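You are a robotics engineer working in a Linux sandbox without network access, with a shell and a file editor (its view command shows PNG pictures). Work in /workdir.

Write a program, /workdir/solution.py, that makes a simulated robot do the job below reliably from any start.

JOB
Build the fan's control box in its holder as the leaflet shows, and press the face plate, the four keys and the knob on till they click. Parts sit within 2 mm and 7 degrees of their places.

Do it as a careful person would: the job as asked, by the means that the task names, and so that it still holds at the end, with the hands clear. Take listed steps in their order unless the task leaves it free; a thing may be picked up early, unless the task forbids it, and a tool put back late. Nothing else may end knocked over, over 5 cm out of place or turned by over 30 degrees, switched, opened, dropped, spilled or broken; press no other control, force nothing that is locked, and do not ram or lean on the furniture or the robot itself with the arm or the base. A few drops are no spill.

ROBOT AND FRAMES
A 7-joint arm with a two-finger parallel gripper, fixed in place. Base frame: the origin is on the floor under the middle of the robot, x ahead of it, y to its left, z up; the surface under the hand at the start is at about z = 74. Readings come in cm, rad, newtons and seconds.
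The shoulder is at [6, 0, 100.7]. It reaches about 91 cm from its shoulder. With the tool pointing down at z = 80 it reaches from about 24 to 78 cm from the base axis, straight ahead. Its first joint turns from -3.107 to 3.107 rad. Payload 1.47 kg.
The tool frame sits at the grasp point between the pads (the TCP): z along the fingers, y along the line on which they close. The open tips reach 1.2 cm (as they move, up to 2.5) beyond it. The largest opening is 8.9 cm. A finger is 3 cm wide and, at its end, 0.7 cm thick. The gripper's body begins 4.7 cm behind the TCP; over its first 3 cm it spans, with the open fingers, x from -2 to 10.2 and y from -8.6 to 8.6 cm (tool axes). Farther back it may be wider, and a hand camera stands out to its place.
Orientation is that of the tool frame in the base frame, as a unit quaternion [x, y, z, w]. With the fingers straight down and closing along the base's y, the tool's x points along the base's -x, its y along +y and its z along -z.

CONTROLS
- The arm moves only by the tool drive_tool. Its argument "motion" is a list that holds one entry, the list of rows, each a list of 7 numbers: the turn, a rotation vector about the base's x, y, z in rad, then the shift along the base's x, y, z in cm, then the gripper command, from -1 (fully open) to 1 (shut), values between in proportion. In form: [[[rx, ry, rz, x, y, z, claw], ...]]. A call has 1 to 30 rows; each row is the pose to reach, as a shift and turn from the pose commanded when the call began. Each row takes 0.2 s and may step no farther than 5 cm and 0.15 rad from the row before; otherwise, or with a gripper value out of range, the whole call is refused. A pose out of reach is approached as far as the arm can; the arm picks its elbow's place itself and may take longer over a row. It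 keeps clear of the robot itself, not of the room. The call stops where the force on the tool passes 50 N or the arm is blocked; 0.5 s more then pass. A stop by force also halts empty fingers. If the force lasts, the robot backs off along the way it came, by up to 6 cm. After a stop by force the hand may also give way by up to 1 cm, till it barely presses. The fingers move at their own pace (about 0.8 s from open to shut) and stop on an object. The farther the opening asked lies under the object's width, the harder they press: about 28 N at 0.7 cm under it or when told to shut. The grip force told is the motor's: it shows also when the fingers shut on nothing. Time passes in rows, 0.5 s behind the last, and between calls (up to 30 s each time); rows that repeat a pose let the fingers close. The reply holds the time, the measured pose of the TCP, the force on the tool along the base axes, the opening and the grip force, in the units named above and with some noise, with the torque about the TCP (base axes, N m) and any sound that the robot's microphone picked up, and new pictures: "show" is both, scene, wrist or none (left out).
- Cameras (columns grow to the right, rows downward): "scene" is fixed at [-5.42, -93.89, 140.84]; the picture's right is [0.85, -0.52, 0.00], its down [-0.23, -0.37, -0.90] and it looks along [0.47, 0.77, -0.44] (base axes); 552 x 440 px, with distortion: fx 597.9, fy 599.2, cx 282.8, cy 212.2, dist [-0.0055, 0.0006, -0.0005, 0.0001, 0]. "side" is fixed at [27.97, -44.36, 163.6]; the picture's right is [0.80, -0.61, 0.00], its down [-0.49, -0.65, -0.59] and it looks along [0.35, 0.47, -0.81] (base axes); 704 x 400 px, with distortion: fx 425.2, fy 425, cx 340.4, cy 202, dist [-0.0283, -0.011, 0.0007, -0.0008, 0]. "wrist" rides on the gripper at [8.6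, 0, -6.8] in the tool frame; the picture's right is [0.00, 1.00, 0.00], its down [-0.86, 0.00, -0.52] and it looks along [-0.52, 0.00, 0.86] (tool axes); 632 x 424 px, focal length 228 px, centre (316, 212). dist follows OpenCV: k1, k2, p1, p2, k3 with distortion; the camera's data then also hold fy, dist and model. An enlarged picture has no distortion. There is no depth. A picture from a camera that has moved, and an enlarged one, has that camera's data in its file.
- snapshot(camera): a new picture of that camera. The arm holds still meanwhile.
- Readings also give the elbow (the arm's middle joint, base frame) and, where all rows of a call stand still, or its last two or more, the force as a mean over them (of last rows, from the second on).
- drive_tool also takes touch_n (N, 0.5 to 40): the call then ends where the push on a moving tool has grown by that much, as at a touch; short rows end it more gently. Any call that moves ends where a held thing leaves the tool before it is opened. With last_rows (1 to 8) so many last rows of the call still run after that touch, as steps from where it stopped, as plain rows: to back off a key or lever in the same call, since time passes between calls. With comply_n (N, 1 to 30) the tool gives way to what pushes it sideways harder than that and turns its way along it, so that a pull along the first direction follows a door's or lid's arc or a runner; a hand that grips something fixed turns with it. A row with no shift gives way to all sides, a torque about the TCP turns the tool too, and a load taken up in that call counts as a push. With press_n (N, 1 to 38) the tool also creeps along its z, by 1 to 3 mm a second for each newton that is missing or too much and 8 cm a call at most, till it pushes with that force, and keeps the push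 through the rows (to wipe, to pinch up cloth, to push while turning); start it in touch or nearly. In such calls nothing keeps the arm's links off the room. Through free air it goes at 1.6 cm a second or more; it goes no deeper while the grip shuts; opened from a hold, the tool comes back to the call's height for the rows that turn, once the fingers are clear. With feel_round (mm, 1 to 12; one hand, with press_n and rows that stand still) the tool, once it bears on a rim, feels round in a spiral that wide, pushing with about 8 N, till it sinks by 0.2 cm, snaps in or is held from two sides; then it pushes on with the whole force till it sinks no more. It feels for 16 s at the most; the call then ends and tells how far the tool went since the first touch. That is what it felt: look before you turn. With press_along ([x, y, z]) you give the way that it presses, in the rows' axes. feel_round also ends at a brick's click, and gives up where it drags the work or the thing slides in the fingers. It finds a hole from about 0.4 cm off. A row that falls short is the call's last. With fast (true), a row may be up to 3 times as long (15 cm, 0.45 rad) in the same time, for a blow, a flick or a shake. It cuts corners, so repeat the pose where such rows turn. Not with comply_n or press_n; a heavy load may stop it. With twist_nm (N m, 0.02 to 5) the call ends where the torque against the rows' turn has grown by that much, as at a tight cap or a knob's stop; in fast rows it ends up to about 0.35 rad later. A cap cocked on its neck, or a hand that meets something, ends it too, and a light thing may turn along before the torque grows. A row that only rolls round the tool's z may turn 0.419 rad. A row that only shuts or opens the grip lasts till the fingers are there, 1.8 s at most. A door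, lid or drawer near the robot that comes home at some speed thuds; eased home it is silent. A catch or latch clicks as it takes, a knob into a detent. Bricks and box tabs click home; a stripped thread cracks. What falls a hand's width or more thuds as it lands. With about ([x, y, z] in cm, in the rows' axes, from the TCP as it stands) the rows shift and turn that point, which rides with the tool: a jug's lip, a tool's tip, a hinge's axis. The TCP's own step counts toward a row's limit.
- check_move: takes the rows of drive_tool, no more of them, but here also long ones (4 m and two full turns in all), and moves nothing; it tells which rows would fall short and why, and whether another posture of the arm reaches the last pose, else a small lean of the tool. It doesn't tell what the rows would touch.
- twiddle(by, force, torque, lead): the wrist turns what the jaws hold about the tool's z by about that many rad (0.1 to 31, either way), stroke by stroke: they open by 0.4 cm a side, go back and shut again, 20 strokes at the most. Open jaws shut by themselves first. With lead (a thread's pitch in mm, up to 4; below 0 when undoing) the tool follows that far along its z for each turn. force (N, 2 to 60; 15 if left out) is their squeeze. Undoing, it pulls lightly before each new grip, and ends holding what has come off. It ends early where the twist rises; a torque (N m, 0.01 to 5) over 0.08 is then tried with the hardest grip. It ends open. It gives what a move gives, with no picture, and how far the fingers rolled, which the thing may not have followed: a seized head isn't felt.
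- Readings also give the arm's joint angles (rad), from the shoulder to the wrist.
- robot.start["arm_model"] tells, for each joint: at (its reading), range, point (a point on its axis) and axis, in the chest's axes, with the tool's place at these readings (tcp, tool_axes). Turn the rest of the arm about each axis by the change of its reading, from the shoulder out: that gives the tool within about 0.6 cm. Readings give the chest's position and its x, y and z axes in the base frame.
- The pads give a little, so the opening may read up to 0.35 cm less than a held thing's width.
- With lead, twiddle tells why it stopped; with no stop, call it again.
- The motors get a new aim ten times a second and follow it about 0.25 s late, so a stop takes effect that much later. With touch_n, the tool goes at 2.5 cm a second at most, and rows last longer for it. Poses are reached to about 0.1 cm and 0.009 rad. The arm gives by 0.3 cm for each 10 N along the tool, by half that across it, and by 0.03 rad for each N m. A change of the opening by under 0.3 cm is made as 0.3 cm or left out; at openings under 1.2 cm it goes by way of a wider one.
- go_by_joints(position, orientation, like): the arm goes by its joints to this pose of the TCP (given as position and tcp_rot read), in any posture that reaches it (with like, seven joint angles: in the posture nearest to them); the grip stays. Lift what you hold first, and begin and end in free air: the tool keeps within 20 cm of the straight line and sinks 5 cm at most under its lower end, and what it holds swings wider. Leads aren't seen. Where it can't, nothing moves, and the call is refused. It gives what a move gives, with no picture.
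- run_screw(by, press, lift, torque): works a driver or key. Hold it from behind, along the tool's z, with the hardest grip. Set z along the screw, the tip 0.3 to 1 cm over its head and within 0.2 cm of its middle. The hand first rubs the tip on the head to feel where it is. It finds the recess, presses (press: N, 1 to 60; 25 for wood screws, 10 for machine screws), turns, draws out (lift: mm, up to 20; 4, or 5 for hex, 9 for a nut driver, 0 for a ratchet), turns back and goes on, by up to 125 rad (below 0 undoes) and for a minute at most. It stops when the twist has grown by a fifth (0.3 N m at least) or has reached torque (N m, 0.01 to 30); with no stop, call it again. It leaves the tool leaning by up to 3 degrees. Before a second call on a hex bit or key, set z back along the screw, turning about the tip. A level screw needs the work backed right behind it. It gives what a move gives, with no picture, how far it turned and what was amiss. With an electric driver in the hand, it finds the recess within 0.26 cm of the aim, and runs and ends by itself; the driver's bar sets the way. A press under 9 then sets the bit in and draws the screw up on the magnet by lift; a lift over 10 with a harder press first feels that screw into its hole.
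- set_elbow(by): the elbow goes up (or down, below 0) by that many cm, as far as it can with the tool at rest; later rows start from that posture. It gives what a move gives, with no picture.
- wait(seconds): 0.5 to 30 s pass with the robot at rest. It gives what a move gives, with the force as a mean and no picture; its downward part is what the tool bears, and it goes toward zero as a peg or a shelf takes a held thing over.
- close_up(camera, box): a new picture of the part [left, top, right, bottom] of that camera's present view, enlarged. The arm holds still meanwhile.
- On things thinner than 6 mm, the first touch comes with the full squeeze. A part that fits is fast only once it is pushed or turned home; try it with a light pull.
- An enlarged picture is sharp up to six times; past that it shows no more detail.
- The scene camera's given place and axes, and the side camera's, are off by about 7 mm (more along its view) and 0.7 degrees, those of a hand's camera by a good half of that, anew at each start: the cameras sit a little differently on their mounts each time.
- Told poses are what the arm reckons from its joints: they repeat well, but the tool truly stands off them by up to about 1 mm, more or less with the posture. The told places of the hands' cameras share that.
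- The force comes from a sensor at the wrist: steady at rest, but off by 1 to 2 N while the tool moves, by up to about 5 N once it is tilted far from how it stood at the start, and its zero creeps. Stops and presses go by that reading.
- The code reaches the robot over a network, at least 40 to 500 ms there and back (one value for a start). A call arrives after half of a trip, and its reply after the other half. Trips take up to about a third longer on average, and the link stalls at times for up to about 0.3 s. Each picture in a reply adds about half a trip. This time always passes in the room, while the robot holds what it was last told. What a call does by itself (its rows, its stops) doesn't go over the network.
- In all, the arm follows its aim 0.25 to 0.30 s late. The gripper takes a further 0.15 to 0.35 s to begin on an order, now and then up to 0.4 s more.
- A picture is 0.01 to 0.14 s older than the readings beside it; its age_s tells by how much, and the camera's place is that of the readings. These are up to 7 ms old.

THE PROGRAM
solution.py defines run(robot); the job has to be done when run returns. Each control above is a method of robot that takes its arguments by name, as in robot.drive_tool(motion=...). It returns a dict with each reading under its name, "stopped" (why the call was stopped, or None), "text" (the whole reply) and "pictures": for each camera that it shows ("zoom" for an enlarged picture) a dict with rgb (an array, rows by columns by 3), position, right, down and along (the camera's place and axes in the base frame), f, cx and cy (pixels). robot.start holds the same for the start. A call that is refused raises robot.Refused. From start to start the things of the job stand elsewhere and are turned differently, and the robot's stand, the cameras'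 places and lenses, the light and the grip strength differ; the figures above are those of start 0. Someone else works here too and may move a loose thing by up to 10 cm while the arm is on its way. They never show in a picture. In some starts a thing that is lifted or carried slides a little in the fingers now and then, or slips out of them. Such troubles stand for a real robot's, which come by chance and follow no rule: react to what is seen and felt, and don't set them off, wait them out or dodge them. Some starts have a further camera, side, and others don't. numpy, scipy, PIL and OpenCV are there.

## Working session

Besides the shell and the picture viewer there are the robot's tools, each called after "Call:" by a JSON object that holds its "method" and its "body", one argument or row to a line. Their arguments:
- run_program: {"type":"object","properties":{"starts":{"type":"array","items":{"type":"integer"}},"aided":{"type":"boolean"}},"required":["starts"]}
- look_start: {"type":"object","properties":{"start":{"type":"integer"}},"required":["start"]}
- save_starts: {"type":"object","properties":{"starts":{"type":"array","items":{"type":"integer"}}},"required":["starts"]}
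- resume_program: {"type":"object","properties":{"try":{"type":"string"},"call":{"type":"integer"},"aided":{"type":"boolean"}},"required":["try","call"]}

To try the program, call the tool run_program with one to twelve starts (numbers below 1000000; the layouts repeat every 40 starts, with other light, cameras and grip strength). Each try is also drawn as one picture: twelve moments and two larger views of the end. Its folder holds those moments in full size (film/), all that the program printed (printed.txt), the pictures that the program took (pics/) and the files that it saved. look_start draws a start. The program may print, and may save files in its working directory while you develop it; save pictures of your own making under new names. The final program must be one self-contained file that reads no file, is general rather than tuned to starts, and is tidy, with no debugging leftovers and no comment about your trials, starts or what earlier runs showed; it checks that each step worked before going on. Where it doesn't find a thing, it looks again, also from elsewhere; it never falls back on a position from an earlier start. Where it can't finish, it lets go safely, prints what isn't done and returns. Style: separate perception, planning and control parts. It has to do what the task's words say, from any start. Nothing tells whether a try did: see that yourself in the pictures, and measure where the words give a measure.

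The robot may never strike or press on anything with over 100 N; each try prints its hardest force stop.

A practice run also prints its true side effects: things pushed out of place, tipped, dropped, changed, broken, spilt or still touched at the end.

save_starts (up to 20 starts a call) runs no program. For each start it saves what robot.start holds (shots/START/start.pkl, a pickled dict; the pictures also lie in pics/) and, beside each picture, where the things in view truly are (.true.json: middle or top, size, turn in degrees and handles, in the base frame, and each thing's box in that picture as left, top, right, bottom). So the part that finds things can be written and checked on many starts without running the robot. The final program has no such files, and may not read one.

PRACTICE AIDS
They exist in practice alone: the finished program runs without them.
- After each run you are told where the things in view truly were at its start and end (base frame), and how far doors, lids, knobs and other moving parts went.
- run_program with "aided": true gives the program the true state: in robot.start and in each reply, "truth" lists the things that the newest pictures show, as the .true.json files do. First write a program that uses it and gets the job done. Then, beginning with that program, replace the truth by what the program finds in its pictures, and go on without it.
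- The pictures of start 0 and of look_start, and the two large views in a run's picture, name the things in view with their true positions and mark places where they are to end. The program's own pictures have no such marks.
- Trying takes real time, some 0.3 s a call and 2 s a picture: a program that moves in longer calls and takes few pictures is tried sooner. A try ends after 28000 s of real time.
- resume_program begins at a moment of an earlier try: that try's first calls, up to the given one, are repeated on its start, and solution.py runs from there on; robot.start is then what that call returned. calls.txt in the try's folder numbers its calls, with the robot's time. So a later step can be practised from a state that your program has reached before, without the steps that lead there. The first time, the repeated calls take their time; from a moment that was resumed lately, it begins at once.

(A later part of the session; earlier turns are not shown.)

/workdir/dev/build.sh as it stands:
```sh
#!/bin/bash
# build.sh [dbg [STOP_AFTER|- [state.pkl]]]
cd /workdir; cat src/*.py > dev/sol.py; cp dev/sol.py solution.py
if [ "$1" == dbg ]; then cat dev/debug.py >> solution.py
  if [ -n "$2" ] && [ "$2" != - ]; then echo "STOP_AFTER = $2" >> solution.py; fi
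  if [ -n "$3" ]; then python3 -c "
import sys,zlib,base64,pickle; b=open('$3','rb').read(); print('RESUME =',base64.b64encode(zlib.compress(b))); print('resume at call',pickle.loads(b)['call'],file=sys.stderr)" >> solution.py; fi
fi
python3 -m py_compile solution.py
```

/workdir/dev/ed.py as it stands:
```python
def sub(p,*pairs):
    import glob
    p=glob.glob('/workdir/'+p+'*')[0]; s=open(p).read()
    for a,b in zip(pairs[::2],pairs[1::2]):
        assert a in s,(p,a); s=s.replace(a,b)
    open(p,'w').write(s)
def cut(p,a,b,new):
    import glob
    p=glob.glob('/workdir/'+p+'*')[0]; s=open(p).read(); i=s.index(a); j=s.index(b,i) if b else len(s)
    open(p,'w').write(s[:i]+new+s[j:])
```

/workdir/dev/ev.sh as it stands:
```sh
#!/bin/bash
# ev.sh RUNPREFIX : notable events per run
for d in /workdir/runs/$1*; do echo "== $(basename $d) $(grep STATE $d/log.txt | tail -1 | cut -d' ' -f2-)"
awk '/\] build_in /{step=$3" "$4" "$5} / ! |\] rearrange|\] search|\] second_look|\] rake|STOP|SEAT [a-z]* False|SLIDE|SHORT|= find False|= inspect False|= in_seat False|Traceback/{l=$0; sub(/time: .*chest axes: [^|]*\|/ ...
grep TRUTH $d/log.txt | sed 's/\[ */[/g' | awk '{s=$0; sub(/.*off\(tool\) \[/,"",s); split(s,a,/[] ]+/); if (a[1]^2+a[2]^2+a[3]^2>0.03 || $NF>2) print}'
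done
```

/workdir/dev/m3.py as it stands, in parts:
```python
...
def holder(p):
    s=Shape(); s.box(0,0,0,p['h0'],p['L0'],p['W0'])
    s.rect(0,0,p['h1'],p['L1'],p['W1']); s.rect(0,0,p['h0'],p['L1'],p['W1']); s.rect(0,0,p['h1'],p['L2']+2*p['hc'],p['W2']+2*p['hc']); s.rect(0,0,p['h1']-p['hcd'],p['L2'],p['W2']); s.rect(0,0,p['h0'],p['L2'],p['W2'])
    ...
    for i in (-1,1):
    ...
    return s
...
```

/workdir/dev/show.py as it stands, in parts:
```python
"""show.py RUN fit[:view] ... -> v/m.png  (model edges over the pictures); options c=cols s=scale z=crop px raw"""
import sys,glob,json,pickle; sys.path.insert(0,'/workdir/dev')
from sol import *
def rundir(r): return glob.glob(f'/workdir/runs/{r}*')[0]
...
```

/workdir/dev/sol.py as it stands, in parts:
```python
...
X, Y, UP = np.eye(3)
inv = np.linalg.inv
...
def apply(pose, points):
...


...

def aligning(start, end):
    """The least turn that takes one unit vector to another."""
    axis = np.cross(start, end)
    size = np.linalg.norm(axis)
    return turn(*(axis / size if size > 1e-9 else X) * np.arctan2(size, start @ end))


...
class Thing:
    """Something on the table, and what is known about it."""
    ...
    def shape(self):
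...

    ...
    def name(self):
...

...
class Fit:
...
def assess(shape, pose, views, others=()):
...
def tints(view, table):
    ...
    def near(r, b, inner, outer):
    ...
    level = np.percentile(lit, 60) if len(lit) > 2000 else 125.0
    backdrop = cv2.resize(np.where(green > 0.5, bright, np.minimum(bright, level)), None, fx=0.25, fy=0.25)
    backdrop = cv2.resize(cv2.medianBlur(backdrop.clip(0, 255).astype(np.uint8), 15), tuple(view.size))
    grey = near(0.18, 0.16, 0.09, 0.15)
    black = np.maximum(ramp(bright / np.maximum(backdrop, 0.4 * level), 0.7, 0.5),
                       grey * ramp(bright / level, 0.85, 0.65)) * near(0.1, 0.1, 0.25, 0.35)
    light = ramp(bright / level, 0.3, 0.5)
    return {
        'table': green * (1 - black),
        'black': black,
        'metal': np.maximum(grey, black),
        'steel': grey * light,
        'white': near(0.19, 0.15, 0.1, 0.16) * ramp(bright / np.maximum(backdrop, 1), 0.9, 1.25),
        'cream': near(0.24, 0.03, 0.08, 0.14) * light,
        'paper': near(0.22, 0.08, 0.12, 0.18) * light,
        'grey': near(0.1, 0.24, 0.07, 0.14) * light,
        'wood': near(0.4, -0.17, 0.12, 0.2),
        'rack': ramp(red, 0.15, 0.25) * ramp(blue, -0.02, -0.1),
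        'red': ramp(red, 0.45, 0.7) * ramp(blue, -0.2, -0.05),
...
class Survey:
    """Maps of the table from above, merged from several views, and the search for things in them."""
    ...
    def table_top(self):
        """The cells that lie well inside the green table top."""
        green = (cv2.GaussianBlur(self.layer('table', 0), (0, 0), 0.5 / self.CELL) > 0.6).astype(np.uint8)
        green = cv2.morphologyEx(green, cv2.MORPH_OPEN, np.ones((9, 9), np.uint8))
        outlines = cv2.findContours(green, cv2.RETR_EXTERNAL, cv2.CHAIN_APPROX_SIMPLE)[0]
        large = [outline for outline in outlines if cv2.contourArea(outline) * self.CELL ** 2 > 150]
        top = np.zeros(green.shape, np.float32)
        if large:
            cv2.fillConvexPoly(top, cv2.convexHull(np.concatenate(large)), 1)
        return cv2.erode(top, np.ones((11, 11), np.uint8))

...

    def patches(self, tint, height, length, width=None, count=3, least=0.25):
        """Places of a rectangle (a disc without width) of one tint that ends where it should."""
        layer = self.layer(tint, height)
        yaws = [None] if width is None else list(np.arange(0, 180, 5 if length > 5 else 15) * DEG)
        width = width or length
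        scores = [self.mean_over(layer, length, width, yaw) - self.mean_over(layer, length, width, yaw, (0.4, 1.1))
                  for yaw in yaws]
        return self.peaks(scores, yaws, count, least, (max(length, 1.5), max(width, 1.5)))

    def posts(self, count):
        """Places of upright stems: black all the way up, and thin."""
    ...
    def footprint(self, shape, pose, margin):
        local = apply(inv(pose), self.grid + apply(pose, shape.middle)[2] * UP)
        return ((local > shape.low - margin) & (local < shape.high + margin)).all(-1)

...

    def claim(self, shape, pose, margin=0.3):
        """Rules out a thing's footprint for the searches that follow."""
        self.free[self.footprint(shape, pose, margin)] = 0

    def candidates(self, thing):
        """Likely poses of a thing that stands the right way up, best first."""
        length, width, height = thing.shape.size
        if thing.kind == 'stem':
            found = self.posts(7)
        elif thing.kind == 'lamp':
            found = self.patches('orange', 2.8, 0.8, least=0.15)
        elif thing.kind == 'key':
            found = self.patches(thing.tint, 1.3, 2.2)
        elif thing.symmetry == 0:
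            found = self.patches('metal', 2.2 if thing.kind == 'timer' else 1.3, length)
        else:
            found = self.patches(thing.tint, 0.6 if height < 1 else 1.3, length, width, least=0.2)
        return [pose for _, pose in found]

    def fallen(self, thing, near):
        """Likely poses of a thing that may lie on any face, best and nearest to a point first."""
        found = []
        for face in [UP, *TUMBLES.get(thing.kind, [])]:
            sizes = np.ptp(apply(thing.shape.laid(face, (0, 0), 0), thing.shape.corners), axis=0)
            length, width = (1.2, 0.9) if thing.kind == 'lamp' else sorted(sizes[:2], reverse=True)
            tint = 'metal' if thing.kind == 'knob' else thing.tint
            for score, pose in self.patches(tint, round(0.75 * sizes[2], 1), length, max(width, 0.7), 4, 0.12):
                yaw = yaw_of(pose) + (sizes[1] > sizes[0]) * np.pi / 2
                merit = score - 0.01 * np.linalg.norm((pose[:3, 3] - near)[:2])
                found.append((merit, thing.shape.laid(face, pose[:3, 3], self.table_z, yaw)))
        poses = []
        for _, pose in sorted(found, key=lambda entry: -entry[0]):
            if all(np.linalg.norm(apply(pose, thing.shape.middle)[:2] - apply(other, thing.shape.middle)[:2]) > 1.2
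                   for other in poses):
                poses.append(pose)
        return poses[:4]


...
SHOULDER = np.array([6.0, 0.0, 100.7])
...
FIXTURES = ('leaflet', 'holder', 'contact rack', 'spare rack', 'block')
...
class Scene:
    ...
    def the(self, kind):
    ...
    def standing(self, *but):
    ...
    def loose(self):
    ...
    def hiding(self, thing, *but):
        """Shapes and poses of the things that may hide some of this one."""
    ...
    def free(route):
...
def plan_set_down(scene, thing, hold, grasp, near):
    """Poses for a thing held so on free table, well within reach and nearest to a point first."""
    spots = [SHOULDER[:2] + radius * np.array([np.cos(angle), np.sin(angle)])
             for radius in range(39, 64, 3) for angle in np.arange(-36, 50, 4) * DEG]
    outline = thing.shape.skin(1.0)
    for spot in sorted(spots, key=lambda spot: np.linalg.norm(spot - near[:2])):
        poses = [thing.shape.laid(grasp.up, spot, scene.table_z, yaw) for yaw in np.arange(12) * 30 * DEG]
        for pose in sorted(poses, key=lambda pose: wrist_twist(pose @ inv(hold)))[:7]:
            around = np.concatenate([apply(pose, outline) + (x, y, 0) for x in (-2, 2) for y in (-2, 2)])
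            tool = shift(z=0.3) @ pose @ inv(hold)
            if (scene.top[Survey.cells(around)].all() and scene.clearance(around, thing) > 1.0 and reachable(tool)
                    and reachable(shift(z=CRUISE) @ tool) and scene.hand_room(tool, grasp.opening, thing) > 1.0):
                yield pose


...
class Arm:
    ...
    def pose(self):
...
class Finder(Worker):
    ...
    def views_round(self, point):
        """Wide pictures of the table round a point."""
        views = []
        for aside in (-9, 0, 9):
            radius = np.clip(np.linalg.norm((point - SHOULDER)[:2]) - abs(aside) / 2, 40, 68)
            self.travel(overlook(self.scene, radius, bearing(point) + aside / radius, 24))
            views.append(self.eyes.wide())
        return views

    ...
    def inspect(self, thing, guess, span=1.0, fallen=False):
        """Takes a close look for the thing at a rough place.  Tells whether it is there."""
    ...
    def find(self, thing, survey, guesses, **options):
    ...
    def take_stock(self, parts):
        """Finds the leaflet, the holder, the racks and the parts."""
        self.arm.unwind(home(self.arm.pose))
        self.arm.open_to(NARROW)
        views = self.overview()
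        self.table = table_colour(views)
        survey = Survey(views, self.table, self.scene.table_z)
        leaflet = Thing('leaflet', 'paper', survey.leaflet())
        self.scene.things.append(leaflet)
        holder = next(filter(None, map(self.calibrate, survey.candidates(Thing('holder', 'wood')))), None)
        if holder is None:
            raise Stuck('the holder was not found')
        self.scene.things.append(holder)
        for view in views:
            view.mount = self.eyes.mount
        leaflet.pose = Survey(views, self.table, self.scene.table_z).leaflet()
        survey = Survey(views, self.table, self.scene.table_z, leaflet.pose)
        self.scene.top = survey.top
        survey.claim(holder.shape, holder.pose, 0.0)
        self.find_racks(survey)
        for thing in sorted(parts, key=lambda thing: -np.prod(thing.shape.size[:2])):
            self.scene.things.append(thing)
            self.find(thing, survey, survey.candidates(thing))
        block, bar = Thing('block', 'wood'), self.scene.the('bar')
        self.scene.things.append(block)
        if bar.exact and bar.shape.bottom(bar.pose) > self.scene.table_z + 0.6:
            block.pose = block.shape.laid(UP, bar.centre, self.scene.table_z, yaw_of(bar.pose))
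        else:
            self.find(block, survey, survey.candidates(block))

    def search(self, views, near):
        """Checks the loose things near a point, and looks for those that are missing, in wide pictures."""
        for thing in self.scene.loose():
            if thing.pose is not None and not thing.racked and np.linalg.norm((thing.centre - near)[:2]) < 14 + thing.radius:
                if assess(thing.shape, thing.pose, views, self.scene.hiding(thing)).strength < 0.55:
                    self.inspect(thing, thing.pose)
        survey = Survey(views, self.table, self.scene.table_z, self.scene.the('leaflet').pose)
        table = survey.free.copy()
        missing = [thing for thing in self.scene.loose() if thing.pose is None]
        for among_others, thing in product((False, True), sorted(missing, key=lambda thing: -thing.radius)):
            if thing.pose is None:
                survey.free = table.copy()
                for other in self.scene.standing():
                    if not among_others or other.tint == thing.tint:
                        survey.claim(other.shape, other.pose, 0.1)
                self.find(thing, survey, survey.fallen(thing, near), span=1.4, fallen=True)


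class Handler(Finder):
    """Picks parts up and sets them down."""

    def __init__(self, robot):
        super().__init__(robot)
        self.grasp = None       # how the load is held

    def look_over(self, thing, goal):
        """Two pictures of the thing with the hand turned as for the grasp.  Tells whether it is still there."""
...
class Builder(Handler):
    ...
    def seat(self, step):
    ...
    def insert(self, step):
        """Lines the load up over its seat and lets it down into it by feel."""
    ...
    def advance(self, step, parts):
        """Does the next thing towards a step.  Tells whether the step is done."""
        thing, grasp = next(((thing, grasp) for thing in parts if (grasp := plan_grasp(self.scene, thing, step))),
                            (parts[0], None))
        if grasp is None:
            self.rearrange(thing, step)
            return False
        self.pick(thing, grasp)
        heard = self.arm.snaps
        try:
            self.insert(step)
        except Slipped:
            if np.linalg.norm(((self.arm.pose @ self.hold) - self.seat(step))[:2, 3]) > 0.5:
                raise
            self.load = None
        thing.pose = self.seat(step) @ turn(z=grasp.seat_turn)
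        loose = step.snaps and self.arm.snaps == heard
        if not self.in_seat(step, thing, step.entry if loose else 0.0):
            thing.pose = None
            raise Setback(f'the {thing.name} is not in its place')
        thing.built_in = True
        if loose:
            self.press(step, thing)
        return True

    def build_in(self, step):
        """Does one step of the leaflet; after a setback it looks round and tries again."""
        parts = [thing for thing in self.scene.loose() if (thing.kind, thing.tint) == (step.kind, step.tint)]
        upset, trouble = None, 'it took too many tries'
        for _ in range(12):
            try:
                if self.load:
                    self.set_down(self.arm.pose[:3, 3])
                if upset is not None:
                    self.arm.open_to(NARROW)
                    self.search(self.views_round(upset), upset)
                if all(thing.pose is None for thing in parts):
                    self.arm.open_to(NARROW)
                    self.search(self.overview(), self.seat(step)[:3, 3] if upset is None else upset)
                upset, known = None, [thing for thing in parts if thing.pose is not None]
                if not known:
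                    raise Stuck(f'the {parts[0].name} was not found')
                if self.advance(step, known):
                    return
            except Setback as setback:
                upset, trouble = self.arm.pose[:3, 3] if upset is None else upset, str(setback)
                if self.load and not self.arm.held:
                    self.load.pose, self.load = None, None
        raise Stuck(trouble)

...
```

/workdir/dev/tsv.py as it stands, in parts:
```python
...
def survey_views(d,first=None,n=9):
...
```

View /workdir/v/m.png

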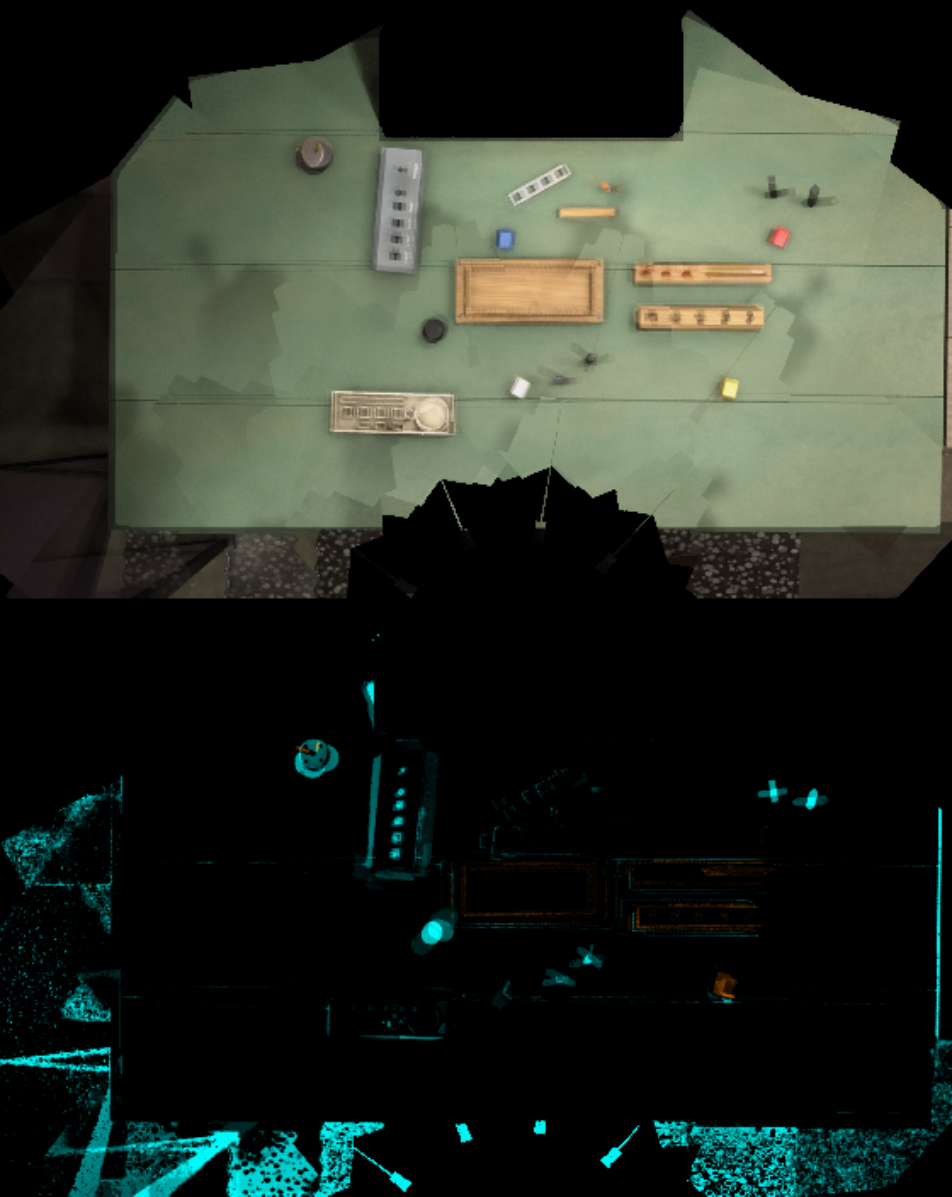

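```bash
cd /workdir; cat > /tmp/e.py <<'EOF'
import sys; sys.path.insert(0,'/workdir/dev')
from ed import *
sub('src/30',"        'table': green * (1 - black),\n","        'table': green * (1 - black),\n        'any': 1 - green * (1 - black),\n",
"np.ones((11, 11), np.uint8))","np.ones((21, 21), np.uint8))",
'''    def patches(self, tint, height, length, width=None, count=3, least=0.25):
        """Places of a rectangle (a disc without width) of one tint that ends where it should."""
        layer = self.layer(tint, height)
''','''    def patches(self, tint, height, length, width=None, count=3, least=0.25, blind=0.0):
        """Places of a rectangle (a disc without width) of a tint; blind is the share for just not being table."""
        layer = (1 - blind) * self.layer(tint, height) + blind * self.layer('any', height)
''',
'''    def claim(self, shape, pose, margin=0.3):
        """Rules out a thing's footprint for the searches that follow."""
        self.free[self.footprint(shape, pose, margin)] = 0
''','''    def claim(self, shape, pose, margin=None):
        """Rules out a thing's footprint for the searches that follow; a tall thing smears farther on the map."""
        margin = 0.2 + 0.27 * np.ptp(apply(pose, shape.corners)[:, 2]) if margin is None else margin
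        self.free[self.footprint(shape, pose, margin)] = 0
''',
"self.posts(7)","self.posts(3)",
"    def fallen(self, thing, near):","    def fallen(self, thing, near, blind):",
"max(width, 0.7), 4, 0.12):","max(width, 0.7), 4, 0.12, blind):",
"length, width = (1.2, 0.9) if thing.kind == 'lamp' else","length, width = (1.2, 0.9) if thing.kind == 'lamp' and not blind else")
sub('src/30',"""        local = apply(inv(pose), self.grid + apply(pose, shape.middle)[2] * UP)
""","""        local = apply(inv(pose), self.grid + apply(pose, shape.middle)[2] * UP)
""")
cut('src/60',"    def search(self, views, near):","class Handler",'''    def recheck(self, views, near):
        """Takes a close look at those loose things near a point that wide pictures don't show where they were."""
        for thing in self.scene.loose():
            if thing.pose is not None and not thing.racked and level_distance(thing.centre, near) < 14 + thing.radius:
                if assess(thing.shape, thing.pose, views, self.scene.hiding(thing)).strength < 0.55:
                    self.inspect(thing, thing.pose)

    def search(self, views, near):
        """Looks for the missing things in wide pictures: on the open table first, then on and among the others."""
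        survey = Survey(views, self.table, self.scene.table_z, self.scene.the('leaflet').pose)
        table = survey.free.copy()
        missing = [thing for thing in self.scene.loose() if thing.pose is None]
        for in_the_open, thing in product((True, False), sorted(missing, key=lambda thing: -thing.radius)):
            if thing.pose is None:
                survey.free = table.copy()
                for other in self.scene.standing():
                    if in_the_open or other.tint == thing.tint:
                        survey.claim(other.shape, other.pose, None if in_the_open and other.kind != 'leaflet' else 0.4)
                self.find(thing, survey, survey.fallen(thing, near, 0.5 * in_the_open), span=1.4, fallen=True)


''')
sub('src/60',"            self.find(block, survey, survey.candidates(block))\n","            self.find(block, survey, survey.candidates(block))\n        if any(thing.pose is None for thing in parts):\n            self.search(views, holder.centre)\n",
"                    self.search(self.views_round(upset), upset)\n","                    views = self.views_round(upset)\n                    self.recheck(views, upset)\n                    self.search(views, upset)\n",
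"np.linalg.norm((point - SHOULDER)[:2])","level_distance(point, SHOULDER)",
"np.linalg.norm(((self.arm.pose @ self.hold) - self.seat(step))[:2, 3]) > 0.5","level_distance((self.arm.pose @ self.hold)[:3, 3], self.seat(step)[:3, 3]) > 0.5")
sub('src/10',"def aligning(","def level_distance(first, second):\n    return np.hypot(first[0] - second[0], first[1] - second[1])\n\n\ndef aligning(")
sub('src/30',"np.linalg.norm((pose[:3, 3] - near)[:2])","level_distance(pose[:3, 3], near)",
"""            if all(np.linalg.norm(apply(pose, thing.shape.middle)[:2] - apply(other, thing.shape.middle)[:2]) > 1.2
                   for other in poses):
""","""            middle = apply(pose, thing.shape.middle)
            if all(level_distance(middle, apply(other, thing.shape.middle)) > 1.5 for other in poses):
""")
sub('src/40',"np.linalg.norm(spot - near[:2])","level_distance(spot, near)")
EOF
python3 /tmp/e.py; dev/build.sh dbg; cd dev; cat > /tmp/t.py <<'EOF'
import sys; sys.path.insert(0,'/workdir/dev')
from tsv import *
for r in sys.argv[1:]:
    d=rundir(r); V,st=survey_views(d); T=[Thing(**t) for t in st['things']]
    s=Survey(V,st['table'],st['z'],T[0].pose); tab=s.free.copy(); out=[]
    for t in T:
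        if t.kind in FIXTURES or t.racked: continue
        s.free=tab.copy()
        for o in T[1:]:
            if o is not t and o.pose is not None: s.claim(o.shape,o.pose)
        c=[apply(p,t.shape.middle) for p in s.fallen(t,T[1].centre,.5)]
        if t.pose is None: out.append(f'{t.name}? {np.round(c,1)[:,:2].tolist()}'); continue
        e=[level_distance(p,t.centre) for p in c]
        out.append(f'{t.name[:5]} {np.argmin(e)}/{len(e)}:{min(e):.1f}' if e else t.name+' NONE')
    print(r,' '.join(out))
EOF
python3 /tmp/t.py 026_start6 026_start4 026_start7 026_start10
```

```text
026_start6 case 0/4:0.1 plate 0/4:0.2 timer 0/4:1.0 bar 0/4:0.1 knob 0/4:0.0 blue  0/4:0.2 yellow key? [[46.5, -31.2], [47.8, -6.8], [90.8, 21.2], [71.5, -64.0]] white 0/4:0.0 red k 0/4:0.2 stem 2/4:0.2 stem 2/4:0.2 stem 0/4:0.3 stem? [[47.8, -6.5], [91.0, 20.8], [64.5, -64.0], [71.5, -64.0]] lamp 0/4:0.2
026_start4 case 0/4:0.1 plate 0/4:0.2 timer 0/4:0.3 bar 0/4:0.2 knob 0/4:0.1 blue  0/4:0.0 yello 0/4:0.1 white 0/4:0.2 red k 0/4:0.1 stem 0/4:0.7 stem 0/4:0.2 stem 1/4:0.2 stem 0/4:0.2 lamp 0/4:0.1
026_start7 case 0/4:0.1 plate 0/4:0.1 timer 0/4:0.2 bar 0/4:0.1 knob 0/4:0.1 blue  0/4:0.1 yello 0/4:0.1 white 0/4:0.1 red k 0/4:0.2 stem 0/4:0.1 stem 0/4:0.1 stem 0/4:0.3 stem 2/4:0.1 lamp 0/4:0.1
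026_start10 case 0/4:0.2 plate 0/4:0.2 timer 0/4:0.8 bar 0/4:4.6 knob 0/4:0.1 blue  0/4:0.0 yello 0/4:0.2 white 0/4:0.2 red k 0/4:0.1 stem 0/4:0.3 stem 0/4:0.3 stem 0/4:0.2 stem 0/4:0.3 lamp 0/4:0.2
```

```bash
cd /workdir; sed -i 's/return cv2.erode(top, np.ones((21, 21), np.uint8))/return cv2.erode(top, np.ones((21, 21), np.uint8), borderValue=0)/' src/30_survey.py; dev/build.sh dbg
```

```text
(no output)
```

Call:
{"method": "run_program", "body": {
  "starts": [5,6,7,11,15],
  "aided": true
}}

```text
start 5: the program ran to its end; ended at 1188 s after 634 calls; force stops 0; side effects: none; picture: runs/027_start5/film.png
truly, at the start (base frame, cm): cream switch case middle [50.3, 27.9, 74.8], turned 11.0 degrees; black key stem middle [47.2, -21.0, 76.0], turned 136.0 degrees; black key stem middle [53.1, -2.2, 76.0], turned -109.0 degrees; black key stem middle [75.1, 8.4, 76.0], turned 111.0 degrees; black key stem middle [50.3, -8.3, 76.0], turned 145.0 degrees; orange pilot lamp middle [78.4, -25.6, 75.7], turned -102.0 degrees; steel latch bar middle [69.3, -2.0, 74.2], turned -87.0 degrees; copper speed contact middle [63.5, -9.0, 75.5], turned -90.0 degrees; copper speed contact middle [63.5, -12.0, 75.5], turned -90.0 degrees; copper speed contact middle [63.5, -15.0, 75.5], turned -90.0 degrees; brass contact rail middle [63.5, -22.3, 75.5], turned -90.0 degrees; clockwork timer middle [70.3, 20.0, 76.1], turned 179.0 degrees; grey face plate middle [69.4, 38.1, 74.8], turned 115.0 degrees; red push key middle [69.9, -13.8, 74.7], turned 47.0 degrees; white push key middle [77.0, 4.4, 74.7], turned -61.0 degrees; yellow push key middle [68.8, -24.9, 74.7], turned -96.0 degrees
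truly, at the end (base frame, cm): cream switch case middle [61.1, 7.9, 75.8], turned -90.0 degrees; black key stem middle [61.1, 9.7, 77.4], turned -90.0 degrees; black key stem middle [61.1, 7.3, 77.4], turned 0.0 degrees; black key stem middle [61.1, 14.5, 77.4], turned 180.0 degrees; black key stem middle [61.1, 12.1, 77.4], turned -90.0 degrees; orange pilot lamp middle [61.1, 5.5, 77.1], turned 72.0 degrees; steel latch bar middle [61.0, 11.0, 76.8], turned -90.0 degrees; copper speed contact middle [59.3, 7.4, 76.5], turned -90.0 degrees; copper speed contact middle [59.3, 9.8, 76.5], turned -90.0 degrees; copper speed contact middle [59.3, 12.2, 76.5], turned -90.0 degrees; brass contact rail middle [62.9, 10.9, 76.5], turned 90.0 degrees; clockwork timer middle [61.1, 2.2, 77.4], turned -91.0 degrees; grey face plate middle [61.1, 7.9, 77.5], turned -90.0 degrees; red push key middle [61.0, 14.5, 79.4], turned 90.0 degrees; white push key middle [61.1, 12.1, 79.4], turned -89.0 degrees; yellow push key middle [61.1, 9.7, 79.4], turned -90.0 degrees

start 6: the program ran to its end; ended at 475 s after 192 calls; force stops 0; side effects: keys case is still touched; picture: runs/027_start6/film.png
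truly, at the start (base frame, cm): cream switch case middle [43.1, 18.0, 74.8], turned -91.0 degrees; black key stem middle [74.2, -43.4, 76.0], turned -52.0 degrees; black key stem middle [75.3, -37.7, 76.0], turned -86.0 degrees; black key stem middle [50.8, -10.7, 76.0], turned 168.0 degrees; black key stem middle [47.7, -6.5, 76.0], turned 87.0 degrees; orange pilot lamp middle [76.0, -13.3, 75.7], turned 56.0 degrees; steel latch bar middle [76.7, -3.6, 74.2], turned -60.0 degrees; copper speed contact middle [63.5, -19.0, 75.5], turned -90.0 degrees; copper speed contact middle [63.5, -22.0, 75.5], turned -90.0 degrees; copper speed contact middle [63.5, -25.0, 75.5], turned -90.0 degrees; brass contact rail middle [63.5, -32.3, 75.5], turned -90.0 degrees; clockwork timer middle [80.7, 29.6, 76.1], turned 48.0 degrees; grey face plate middle [72.8, 17.2, 74.8], turned -4.0 degrees; red push key middle [68.8, -38.8, 74.7], turned -114.0 degrees; white push key middle [46.7, -0.7, 74.7], turned -117.0 degrees; yellow push key middle [46.6, -31.4, 74.7], turned 77.0 degrees
truly, at the end (base frame, cm): cream switch case middle [40.9, -21.8, 94.8], turned 149.0 degrees; black key stem middle [74.2, -43.4, 76.0], turned -52.0 degrees; black key stem middle [75.3, -37.7, 76.0], turned -86.0 degrees; black key stem middle [50.8, -10.7, 76.0], turned 168.0 degrees; black key stem middle [47.7, -6.5, 76.0], turned 87.0 degrees; orange pilot lamp middle [76.0, -13.3, 75.7], turned 56.0 degrees; steel latch bar middle [76.7, -3.6, 74.2], turned -60.0 degrees; copper speed contact middle [63.5, -19.0, 75.5], turned -90.0 degrees; copper speed contact middle [63.5, -22.0, 75.5], turned -90.0 degrees; copper speed contact middle [63.5, -25.0, 75.5], turned -90.0 degrees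; brass contact rail middle [63.5, -32.3, 75.5], turned -90.0 degrees; clockwork timer middle [80.7, 29.6, 76.1], turned 48.0 degrees; grey face plate middle [72.8, 17.2, 74.8], turned -4.0 degrees; red push key middle [68.8, -38.8, 74.7], turned -114.0 degrees; white push key middle [46.7, -0.7, 74.7], turned -117.0 degrees; yellow push key middle [46.6, -31.4, 74.7], turned 77.0 degrees
Stopped, as the case was not found.  Not built in: case, stem, stem, stem, stem, bar, contact, contact, contact, rail, timer, lamp, plate, blue key, yellow key, white key, red key, knob

start 7: the program ran to its end; ended at 1077 s after 562 calls; force stops 0; side effects: none; picture: runs/027_start7/film.png
truly, at the start (base frame, cm): cream switch case middle [52.0, 40.4, 74.8], turned -65.0 degrees; black key stem middle [68.6, -25.6, 76.0], turned 115.0 degrees; black key stem middle [68.7, -10.8, 76.0], turned 69.0 degrees; black key stem middle [88.7, -17.9, 76.0], turned 84.0 degrees; black key stem middle [56.6, -5.9, 76.0], turned -106.0 degrees; orange pilot lamp middle [69.3, -19.5, 75.7], turned 117.0 degrees; steel latch bar middle [76.8, -2.9, 74.2], turned -93.0 degrees; copper speed contact middle [63.5, -9.0, 75.5], turned -90.0 degrees; copper speed contact middle [63.5, -12.0, 75.5], turned -90.0 degrees; copper speed contact middle [63.5, -15.0, 75.5], turned -90.0 degrees; brass contact rail middle [63.5, -22.3, 75.5], turned -90.0 degrees; clockwork timer middle [50.7, 5.0, 76.1], turned 74.0 degrees; grey face plate middle [65.1, 34.1, 74.8], turned -86.0 degrees; red push key middle [39.4, -7.4, 74.7], turned 44.0 degrees; white push key middle [70.9, 4.2, 74.8], turned 24.0 degrees; yellow push key middle [68.7, -29.7, 74.7], turned 155.0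 degrees
truly, at the end (base frame, cm): cream switch case middle [61.1, 8.0, 75.8], turned -90.0 degrees; black key stem middle [61.1, 12.2, 77.4], turned -90.0 degrees; black key stem middle [61.1, 7.4, 77.4], turned 180.0 degrees; black key stem middle [61.1, 14.6, 77.4], turned 179.0 degrees; black key stem middle [61.1, 9.7, 77.4], turned 0.0 degrees; orange pilot lamp middle [61.1, 5.5, 77.1], turned -141.0 degrees; steel latch bar middle [78.7, -8.5, 74.2], turned -94.0 degrees; brass contact rail middle [62.9, 11.0, 76.5], turned 90.0 degrees; clockwork timer middle [61.1, 2.2, 77.4], turned 153.0 degrees; grey face plate middle [61.1, 8.0, 77.5], turned -90.0 degrees; red push key middle [61.1, 14.6, 79.4], turned 89.0 degrees; white push key middle [61.1, 12.2, 79.4], turned 90.0 degrees; yellow push key middle [61.1, 9.8, 79.4], turned -90.0 degrees; blue push key middle [61.1, 7.4, 79.4], turned 90.0 degrees; fluted timer knob middle [61.1, 2.2, 79.2], turned 123.0 degrees
SKIP bar the bar cannot be grasped where it lies

start 11: the program ran to its end; ended at 1206 s after 677 calls; force stops 0; side effects: none; picture: runs/027_start11/film.png
truly, at the start (base frame, cm): cream switch case middle [57.4, 19.5, 74.8], turned 65.0 degrees; black key stem middle [79.3, -2.1, 76.0], turned -8.0 degrees; black key stem middle [41.4, -28.7, 76.0], turned -70.0 degrees; black key stem middle [67.9, -20.9, 76.0], turned -160.0 degrees; black key stem middle [66.9, -26.9, 76.0], turned -25.0 degrees; orange pilot lamp middle [53.0, -17.0, 75.7], turned 119.0 degrees; steel latch bar middle [68.6, -4.5, 74.2], turned -86.0 degrees; copper speed contact middle [63.5, -19.0, 75.5], turned -90.0 degrees; copper speed contact middle [63.5, -22.0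, 75.5], turned -90.0 degrees; copper speed contact middle [63.5, -25.0, 75.5], turned -90.0 degrees; brass contact rail middle [63.5, -32.3, 75.5], turned -90.0 degrees; clockwork timer middle [53.0, 2.1, 76.1], turned -158.0 degrees; grey face plate middle [74.8, 28.2, 74.8], turned -100.0 degrees; red push key middle [74.1, -20.7, 74.7], turned 7.0 degrees; white push key middle [71.0, 11.4, 74.7], turned -53.0 degrees; yellow push key middle [49.7, -32.0, 74.7], turned -62.0 degrees
truly, at the end (base frame, cm): cream switch case middle [61.1, -2.0, 75.8], turned -90.0 degrees; black key stem middle [61.1, 4.6, 77.4], turned 89.0 degrees; black key stem middle [61.1, 2.2, 77.4], turned 89.0 degrees; black key stem middle [61.0, -0.2, 77.4], turned -91.0 degrees; black key stem middle [61.1, -2.6, 77.4], turned 90.0 degrees; orange pilot lamp middle [61.1, -4.4, 77.1], turned -132.0 degrees; steel latch bar middle [61.1, 1.0, 76.8], turned 89.0 degrees; copper speed contact middle [59.2, -2.5, 76.5], turned -90.0 degrees; copper speed contact middle [59.3, -0.2, 76.5], turned -90.0 degrees; copper speed contact middle [59.3, 2.2, 76.5], turned -90.0 degrees; brass contact rail middle [62.9, 1.1, 76.5], turned 90.0 degrees; clockwork timer middle [61.1, -7.7, 77.4], turned -69.0 degrees; grey face plate middle [61.1, -2.0, 77.5], turned -90.0 degrees; red push key middle [61.1, 4.6, 79.4], turned 90.0 degrees; white push key middle [61.1, 2.2, 79.4], turned 89.0 degrees; yellow push key middle [61.1, -0.2, 79.4], turned 90.0 degrees

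start 15: the program ran to its end; ended at 1706 s after 898 calls; force stops 0; side effects: none; picture: runs/027_start15/film.png
truly, at the start (base frame, cm): cream switch case middle [34.5, 28.1, 74.8], turned 64.0 degrees; black key stem middle [53.2, -19.0, 76.0], turned 175.0 degrees; black key stem middle [67.3, -0.7, 76.0], turned 93.0 degrees; black key stem middle [66.8, 9.8, 76.0], turned 95.0 degrees; black key stem middle [39.2, 4.8, 76.0], turned 38.0 degrees; orange pilot lamp middle [43.8, 21.8, 75.7], turned -161.0 degrees; steel latch bar middle [66.9, 20.6, 74.8], turned -83.0 degrees; copper speed contact middle [58.5, 6.0, 75.5], turned -90.0 degrees; copper speed contact middle [58.5, 3.0, 75.5], turned -90.0 degrees; copper speed contact middle [58.5, 0.0, 75.5], turned -90.0 degrees; brass contact rail middle [58.5, -7.3, 75.5], turned -90.0 degrees; clockwork timer middle [72.6, 42.3, 76.1], turned -165.0 degrees; grey face plate middle [52.5, 49.5, 74.8], turned -121.0 degrees; red push key middle [45.3, 17.9, 74.7], turned -94.0 degrees; white push key middle [78.4, -5.0, 74.7], turned 58.0 degrees; yellow push key middle [54.8, 9.0, 74.7], turned -163.0 degrees
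truly, at the end (base frame, cm): cream switch case middle [56.1, 23.0, 75.8], turned -90.0 degrees; black key stem middle [56.1, 24.8, 77.4], turned -90.0 degrees; black key stem middle [56.1, 27.2, 77.4], turned -180.0 degrees; black key stem middle [56.1, 29.6, 77.4], turned -179.0 degrees; black key stem middle [56.1, 22.4, 77.4], turned 91.0 degrees; orange pilot lamp middle [56.1, 20.5, 77.1], turned -99.0 degrees; steel latch bar middle [56.1, 26.1, 76.8], turned -90.0 degrees; copper speed contact middle [54.3, 22.5, 76.5], turned -90.0 degrees; copper speed contact middle [54.3, 24.8, 76.5], turned -90.0 degrees; copper speed contact middle [54.3, 27.2, 76.5], turned -90.0 degrees; brass contact rail middle [58.5, -7.3, 75.5], turned -90.0 degrees; clockwork timer middle [56.1, 17.2, 77.4], turned -100.0 degrees; grey face plate middle [56.1, 23.0, 77.5], turned -89.0 degrees; red push key middle [56.0, 29.6, 79.4], turned -89.0 degrees; white push key middle [56.0, 27.2, 79.4], turned -89.0 degrees; yellow push key middle [56.0, 24.8, 79.4], turned 91.0 degrees
SKIP rail the rail is not where it was
```

```bash
cd /workdir
dev/ev.sh 027 22
```

```text
== 027_start11 STATE 18 call 676 cpu 79 t 1203.1 MB 434
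[46] second_look timer   <>
[72] second_look block   <>
[87]    SLIDE case [0.   0.08 0.51] 0.4 <cream case x0.0>
[111]    SLIDE stem [ 0.06 -0.04  0.09] -0.1 <black stem x0.6>
[168] rearrange stem black stem x-6.6 <black stem x-6.6>
[227]    SLIDE bar [ 0.02 -0.1  -0.06] 0.2 <steel bar x-3.0>
[272]    STOP  stopped in row 14: the held thing left the tool; the commanded pose is now the measur <orange contact x-1.8>
[272]  ! insert Slipped it slipped out of the fingers <orange contact x-1.8>
[281] search   <orange contact x-1.8>
[283] second_look contact   <orange contact x-1.8>
[346]    SLIDE rail [-0.   -0.05  0.23] -2.4 <yellow rail x-3.0>
[403] rearrange plate grey plate x0.0 <grey plate x0.0>
[437]    STOP  stopped in row 6: the held thing left the tool; the commanded pose is now the measure <grey plate x0.0>
[437]  ! insert Setback the arm was stopped on its way <grey plate x0.0>
[438]  ! set_down Slipped it slipped out of the fingers <grey plate x0.0>
[445] search   <grey plate x0.0>
[447] second_look plate   <grey plate x0.0>
[462]    SLIDE plate [ 0.07 -0.03  0.01] 0.1 <grey plate x0.0>
[569] rearrange red key red key x-6.6 <red key x-6.6>
[584]    STOP  stopped in row 11: the held thing left the tool; the commanded pose is now the measur <red key x-6.6>
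[584]  ! set_down Slipped it slipped out of the fingers <red key x-6.6>
[584]  ! rearrange Slipped it slipped out of the fingers <red key x-6.6>
[87]    TRUTH cream switch case off(tool) [0.01 0.03 0.43] yaw -90.0 tilt 0
[250]    TRUTH copper speed contact off(tool) [0.14 -0.   -0.12] yaw -91.0 tilt 1
[298]    TRUTH copper speed contact off(tool) [0.13 -0.01 -0.15] yaw -89.0 tilt 0
[301]    TRUTH copper speed contact off(tool) [0.1   0.06 -0.17] yaw -89.0 tilt 0
[321]    TRUTH copper speed contact off(tool) [0.16  0.03 -0.14] yaw -90.0 tilt 1
[324]    TRUTH copper speed contact off(tool) [0.1   0.   -0.19] yaw -90.0 tilt 0
[349]    TRUTH brass contact rail off(tool) [-0.06  0.09 -0.34] yaw 89.0 tilt 3
== 027_start15 STATE 18 call 897 cpu 136 t 1703.0 MB 393
[52] second_look yellow key   <>
[288]    STOP  stopped in row 6: the held thing left the tool; the commanded pose is now the measure <yellow rail x-3.0>
[288]  ! pick Slipped it slipped out of the fingers <yellow rail x-3.0>
[295] search   <yellow rail x-3.0>
[297] second_look rail   <yellow rail x-3.0>
[311]  ! pick Setback the rail is not where it was <yellow rail x-3.0>
[318] search   <yellow rail x-3.0>
[320] second_look rail   <yellow rail x-3.0>
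[331]  ! pick Setback the rail is not where it was <yellow rail x-3.0>
[338] search   <yellow rail x-3.0>
[340] second_look rail   <yellow rail x-3.0>
[348]  ! pick Setback the rail is not where it was <yellow rail x-3.0>
[355] search   <yellow rail x-3.0>
[357] second_look rail   <yellow rail x-3.0>
[365]  ! pick Setback the rail is not where it was <yellow rail x-3.0>
[372] search   <yellow rail x-3.0>
[374] second_look rail   <yellow rail x-3.0>
[385]  ! pick Setback the rail is not where it was <yellow rail x-3.0>
[392] search   <yellow rail x-3.0>
[394] second_look rail   <yellow rail x-3.0>
[408]  ! pick Setback the rail is not where it was <yellow rail x-3.0>
[415] search   <yellow rail x-3.0>
[730]    TRUTH yellow push key off(tool) [-0.12 -0.    0.11] yaw 60.0 tilt 87
[752]    TRUTH yellow push key off(tool) [-0.18  0.02 -0.17] yaw 89.0 tilt 35
[774]    TRUTH yellow push key off(tool) [0.11 -0.01 -0.14] yaw 91.0 tilt 0
[850]    TRUTH red push key off(tool) [0.08 -0.11 -0.11] yaw -89.0 tilt 0
== 027_start5 STATE 18 call 633 cpu 70 t 1185.4 MB 425
[83]    SLIDE case [-0.09  0.03 -0.03] -0.4 <cream case x0.0>
[196] rearrange bar steel bar x-3.0 <steel bar x-3.0>
[324]    STOP  stopped in row 28: the held thing left the tool; the commanded pose is now the measur <yellow rail x-3.0>
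[324]  ! insert Slipped it slipped out of the fingers <yellow rail x-3.0>
[331] search   <yellow rail x-3.0>
[333] second_look rail   <yellow rail x-3.0>
[382] rearrange lamp orange lamp x2.5 <orange lamp x2.5>
[428] rearrange plate grey plate x0.0 <grey plate x0.0>
[428] rake plate  <grey plate x0.0>
[449]    SLIDE plate [0.12 0.04 0.01] 0.0 <grey plate x0.0>
[478]  ! pick Setback the blue key is not where it was <blue key x0.6>
[485] search   <blue key x0.6>
[487] second_look blue key   <blue key x0.6>
[348]    TRUTH brass contact rail off(tool) [-0.12 -0.18 -0.06] yaw 90.0 tilt 4
[351]    TRUTH brass contact rail off(tool) [-0.04 -0.16  0.04] yaw 90.0 tilt 4
[452]    TRUTH grey face plate off(tool) [-0.17 -0.02  0.15] yaw -90.0 tilt 0
[530]    TRUTH yellow push key off(tool) [-0.09 -0.03 -0.03] yaw -90.0 tilt 3
[533]    TRUTH yellow push key off(tool) [-0.1  -0.07  0.01] yaw -90.0 tilt 3
[558]    TRUTH white push key off(tool) [-0.27 -0.01  0.22] yaw -90.0 tilt 2
[561]    TRUTH white push key off(tool) [-0.22  0.02  0.27] yaw -90.0 tilt 2
== 027_start6 STATE 0 call 72 cpu 28 t 155.8 MB 359
[50]  = find False <>
[62]  = inspect False <>
[68] search   <>
[70] second_look yellow key   <>
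[82]  ! pick Setback the case is not where it was <cream case x0.0>
[89] search   <cream case x0.0>
[91] second_look case   <cream case x0.0>
[93] rearrange case cream case x0.0 <cream case x0.0>
[111]    SLIDE case [0.   0.   0.07] 0.0 <cream case x0.0>
[115]  ! inspect Setback no free way was found for the hand <cream case x0.0>
[115]  ! set_down Setback no free way was found for the hand <cream case x0.0>
[115]  ! rearrange Setback no free way was found for the hand <cream case x0.0>
[122] search   <cream case x0.0>
[124]  = inspect False <cream case x0.0>
[126]  = inspect False <cream case x0.0>
[128] second_look case   <cream case x0.0>
[130]  = inspect False <cream case x0.0>
[132]  = inspect False <cream case x0.0>
[132]  = find False <cream case x0.0>
[134] second_look case   <cream case x0.0>
[136]  = inspect False <cream case x0.0>
[138]  = inspect False <cream case x0.0>
[111]    TRUTH cream switch case off(tool) [0.09 0.08 0.09] yaw 22.0 tilt 90
== 027_start7 STATE 18 call 561 cpu 61 t 1074.0 MB 375
[70] second_look block   <>
[86]    SLIDE case [ 0.02 -0.05 -0.  ] -0.4 <cream case x0.0>
[165] rearrange stem black stem x-6.6 <black stem x-6.6>
[216]  ! pick Setback the bar is not where it was <steel bar x-3.0>
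[223] search   <steel bar x-3.0>
[225] second_look bar   <steel bar x-3.0>
[227] rearrange bar steel bar x-3.0 <steel bar x-3.0>
[227]  ! rearrange Stuck the bar cannot be grasped where it lies <steel bar x-3.0>
[227]  ! build_in Stuck the bar cannot be grasped where it lies <steel bar x-3.0>
[310]    SLIDE rail [-0.03  0.01  0.35] -3.0 <yellow rail x-3.0>
[453] rearrange white key white key x-4.2 <white key x-4.2>
[109]    TRUTH black key stem off(tool) [-0.05  0.01  0.19] yaw 180.0 tilt 1
[179]    TRUTH black key stem off(tool) [-0.02 -0.11  0.16] yaw 89.0 tilt 0
[198]    TRUTH black key stem off(tool) [-0.14 -0.    0.21] yaw 180.0 tilt 2
[201]    TRUTH black key stem off(tool) [-0.15  0.03  0.16] yaw -180.0 tilt 2
[263]    TRUTH copper speed contact off(tool) [-0.08 -0.09  0.14] yaw -90.0 tilt 0
[266]    TRUTH copper speed contact off(tool) [-0.09 -0.07  0.16] yaw -90.0 tilt 0
[310]    TRUTH brass contact rail off(tool) [-0.11  0.09  0.13] yaw 90.0 tilt 2
[313]    TRUTH brass contact rail off(tool) [-0.02  0.02 -0.26] yaw 90.0 tilt 3
[333]    TRUTH clockwork timer off(tool) [-0.03 -0.05  0.24] yaw 153.0 tilt 0
[336]    TRUTH clockwork timer off(tool) [-0.01 -0.03  0.24] yaw 154.0 tilt 0
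[379]    TRUTH grey face plate off(tool) [-0.05  0.06  0.17] yaw -90.0 tilt 0
[438]    TRUTH yellow push key off(tool) [-0.07 -0.09  0.14] yaw -90.0 tilt 0
[488]    TRUTH white push key off(tool) [0.06 -0.01  0.05] yaw 90.0 tilt 4
[491]    TRUTH white push key off(tool) [0.06 -0.02  0.02] yaw 90.0 tilt 4
```

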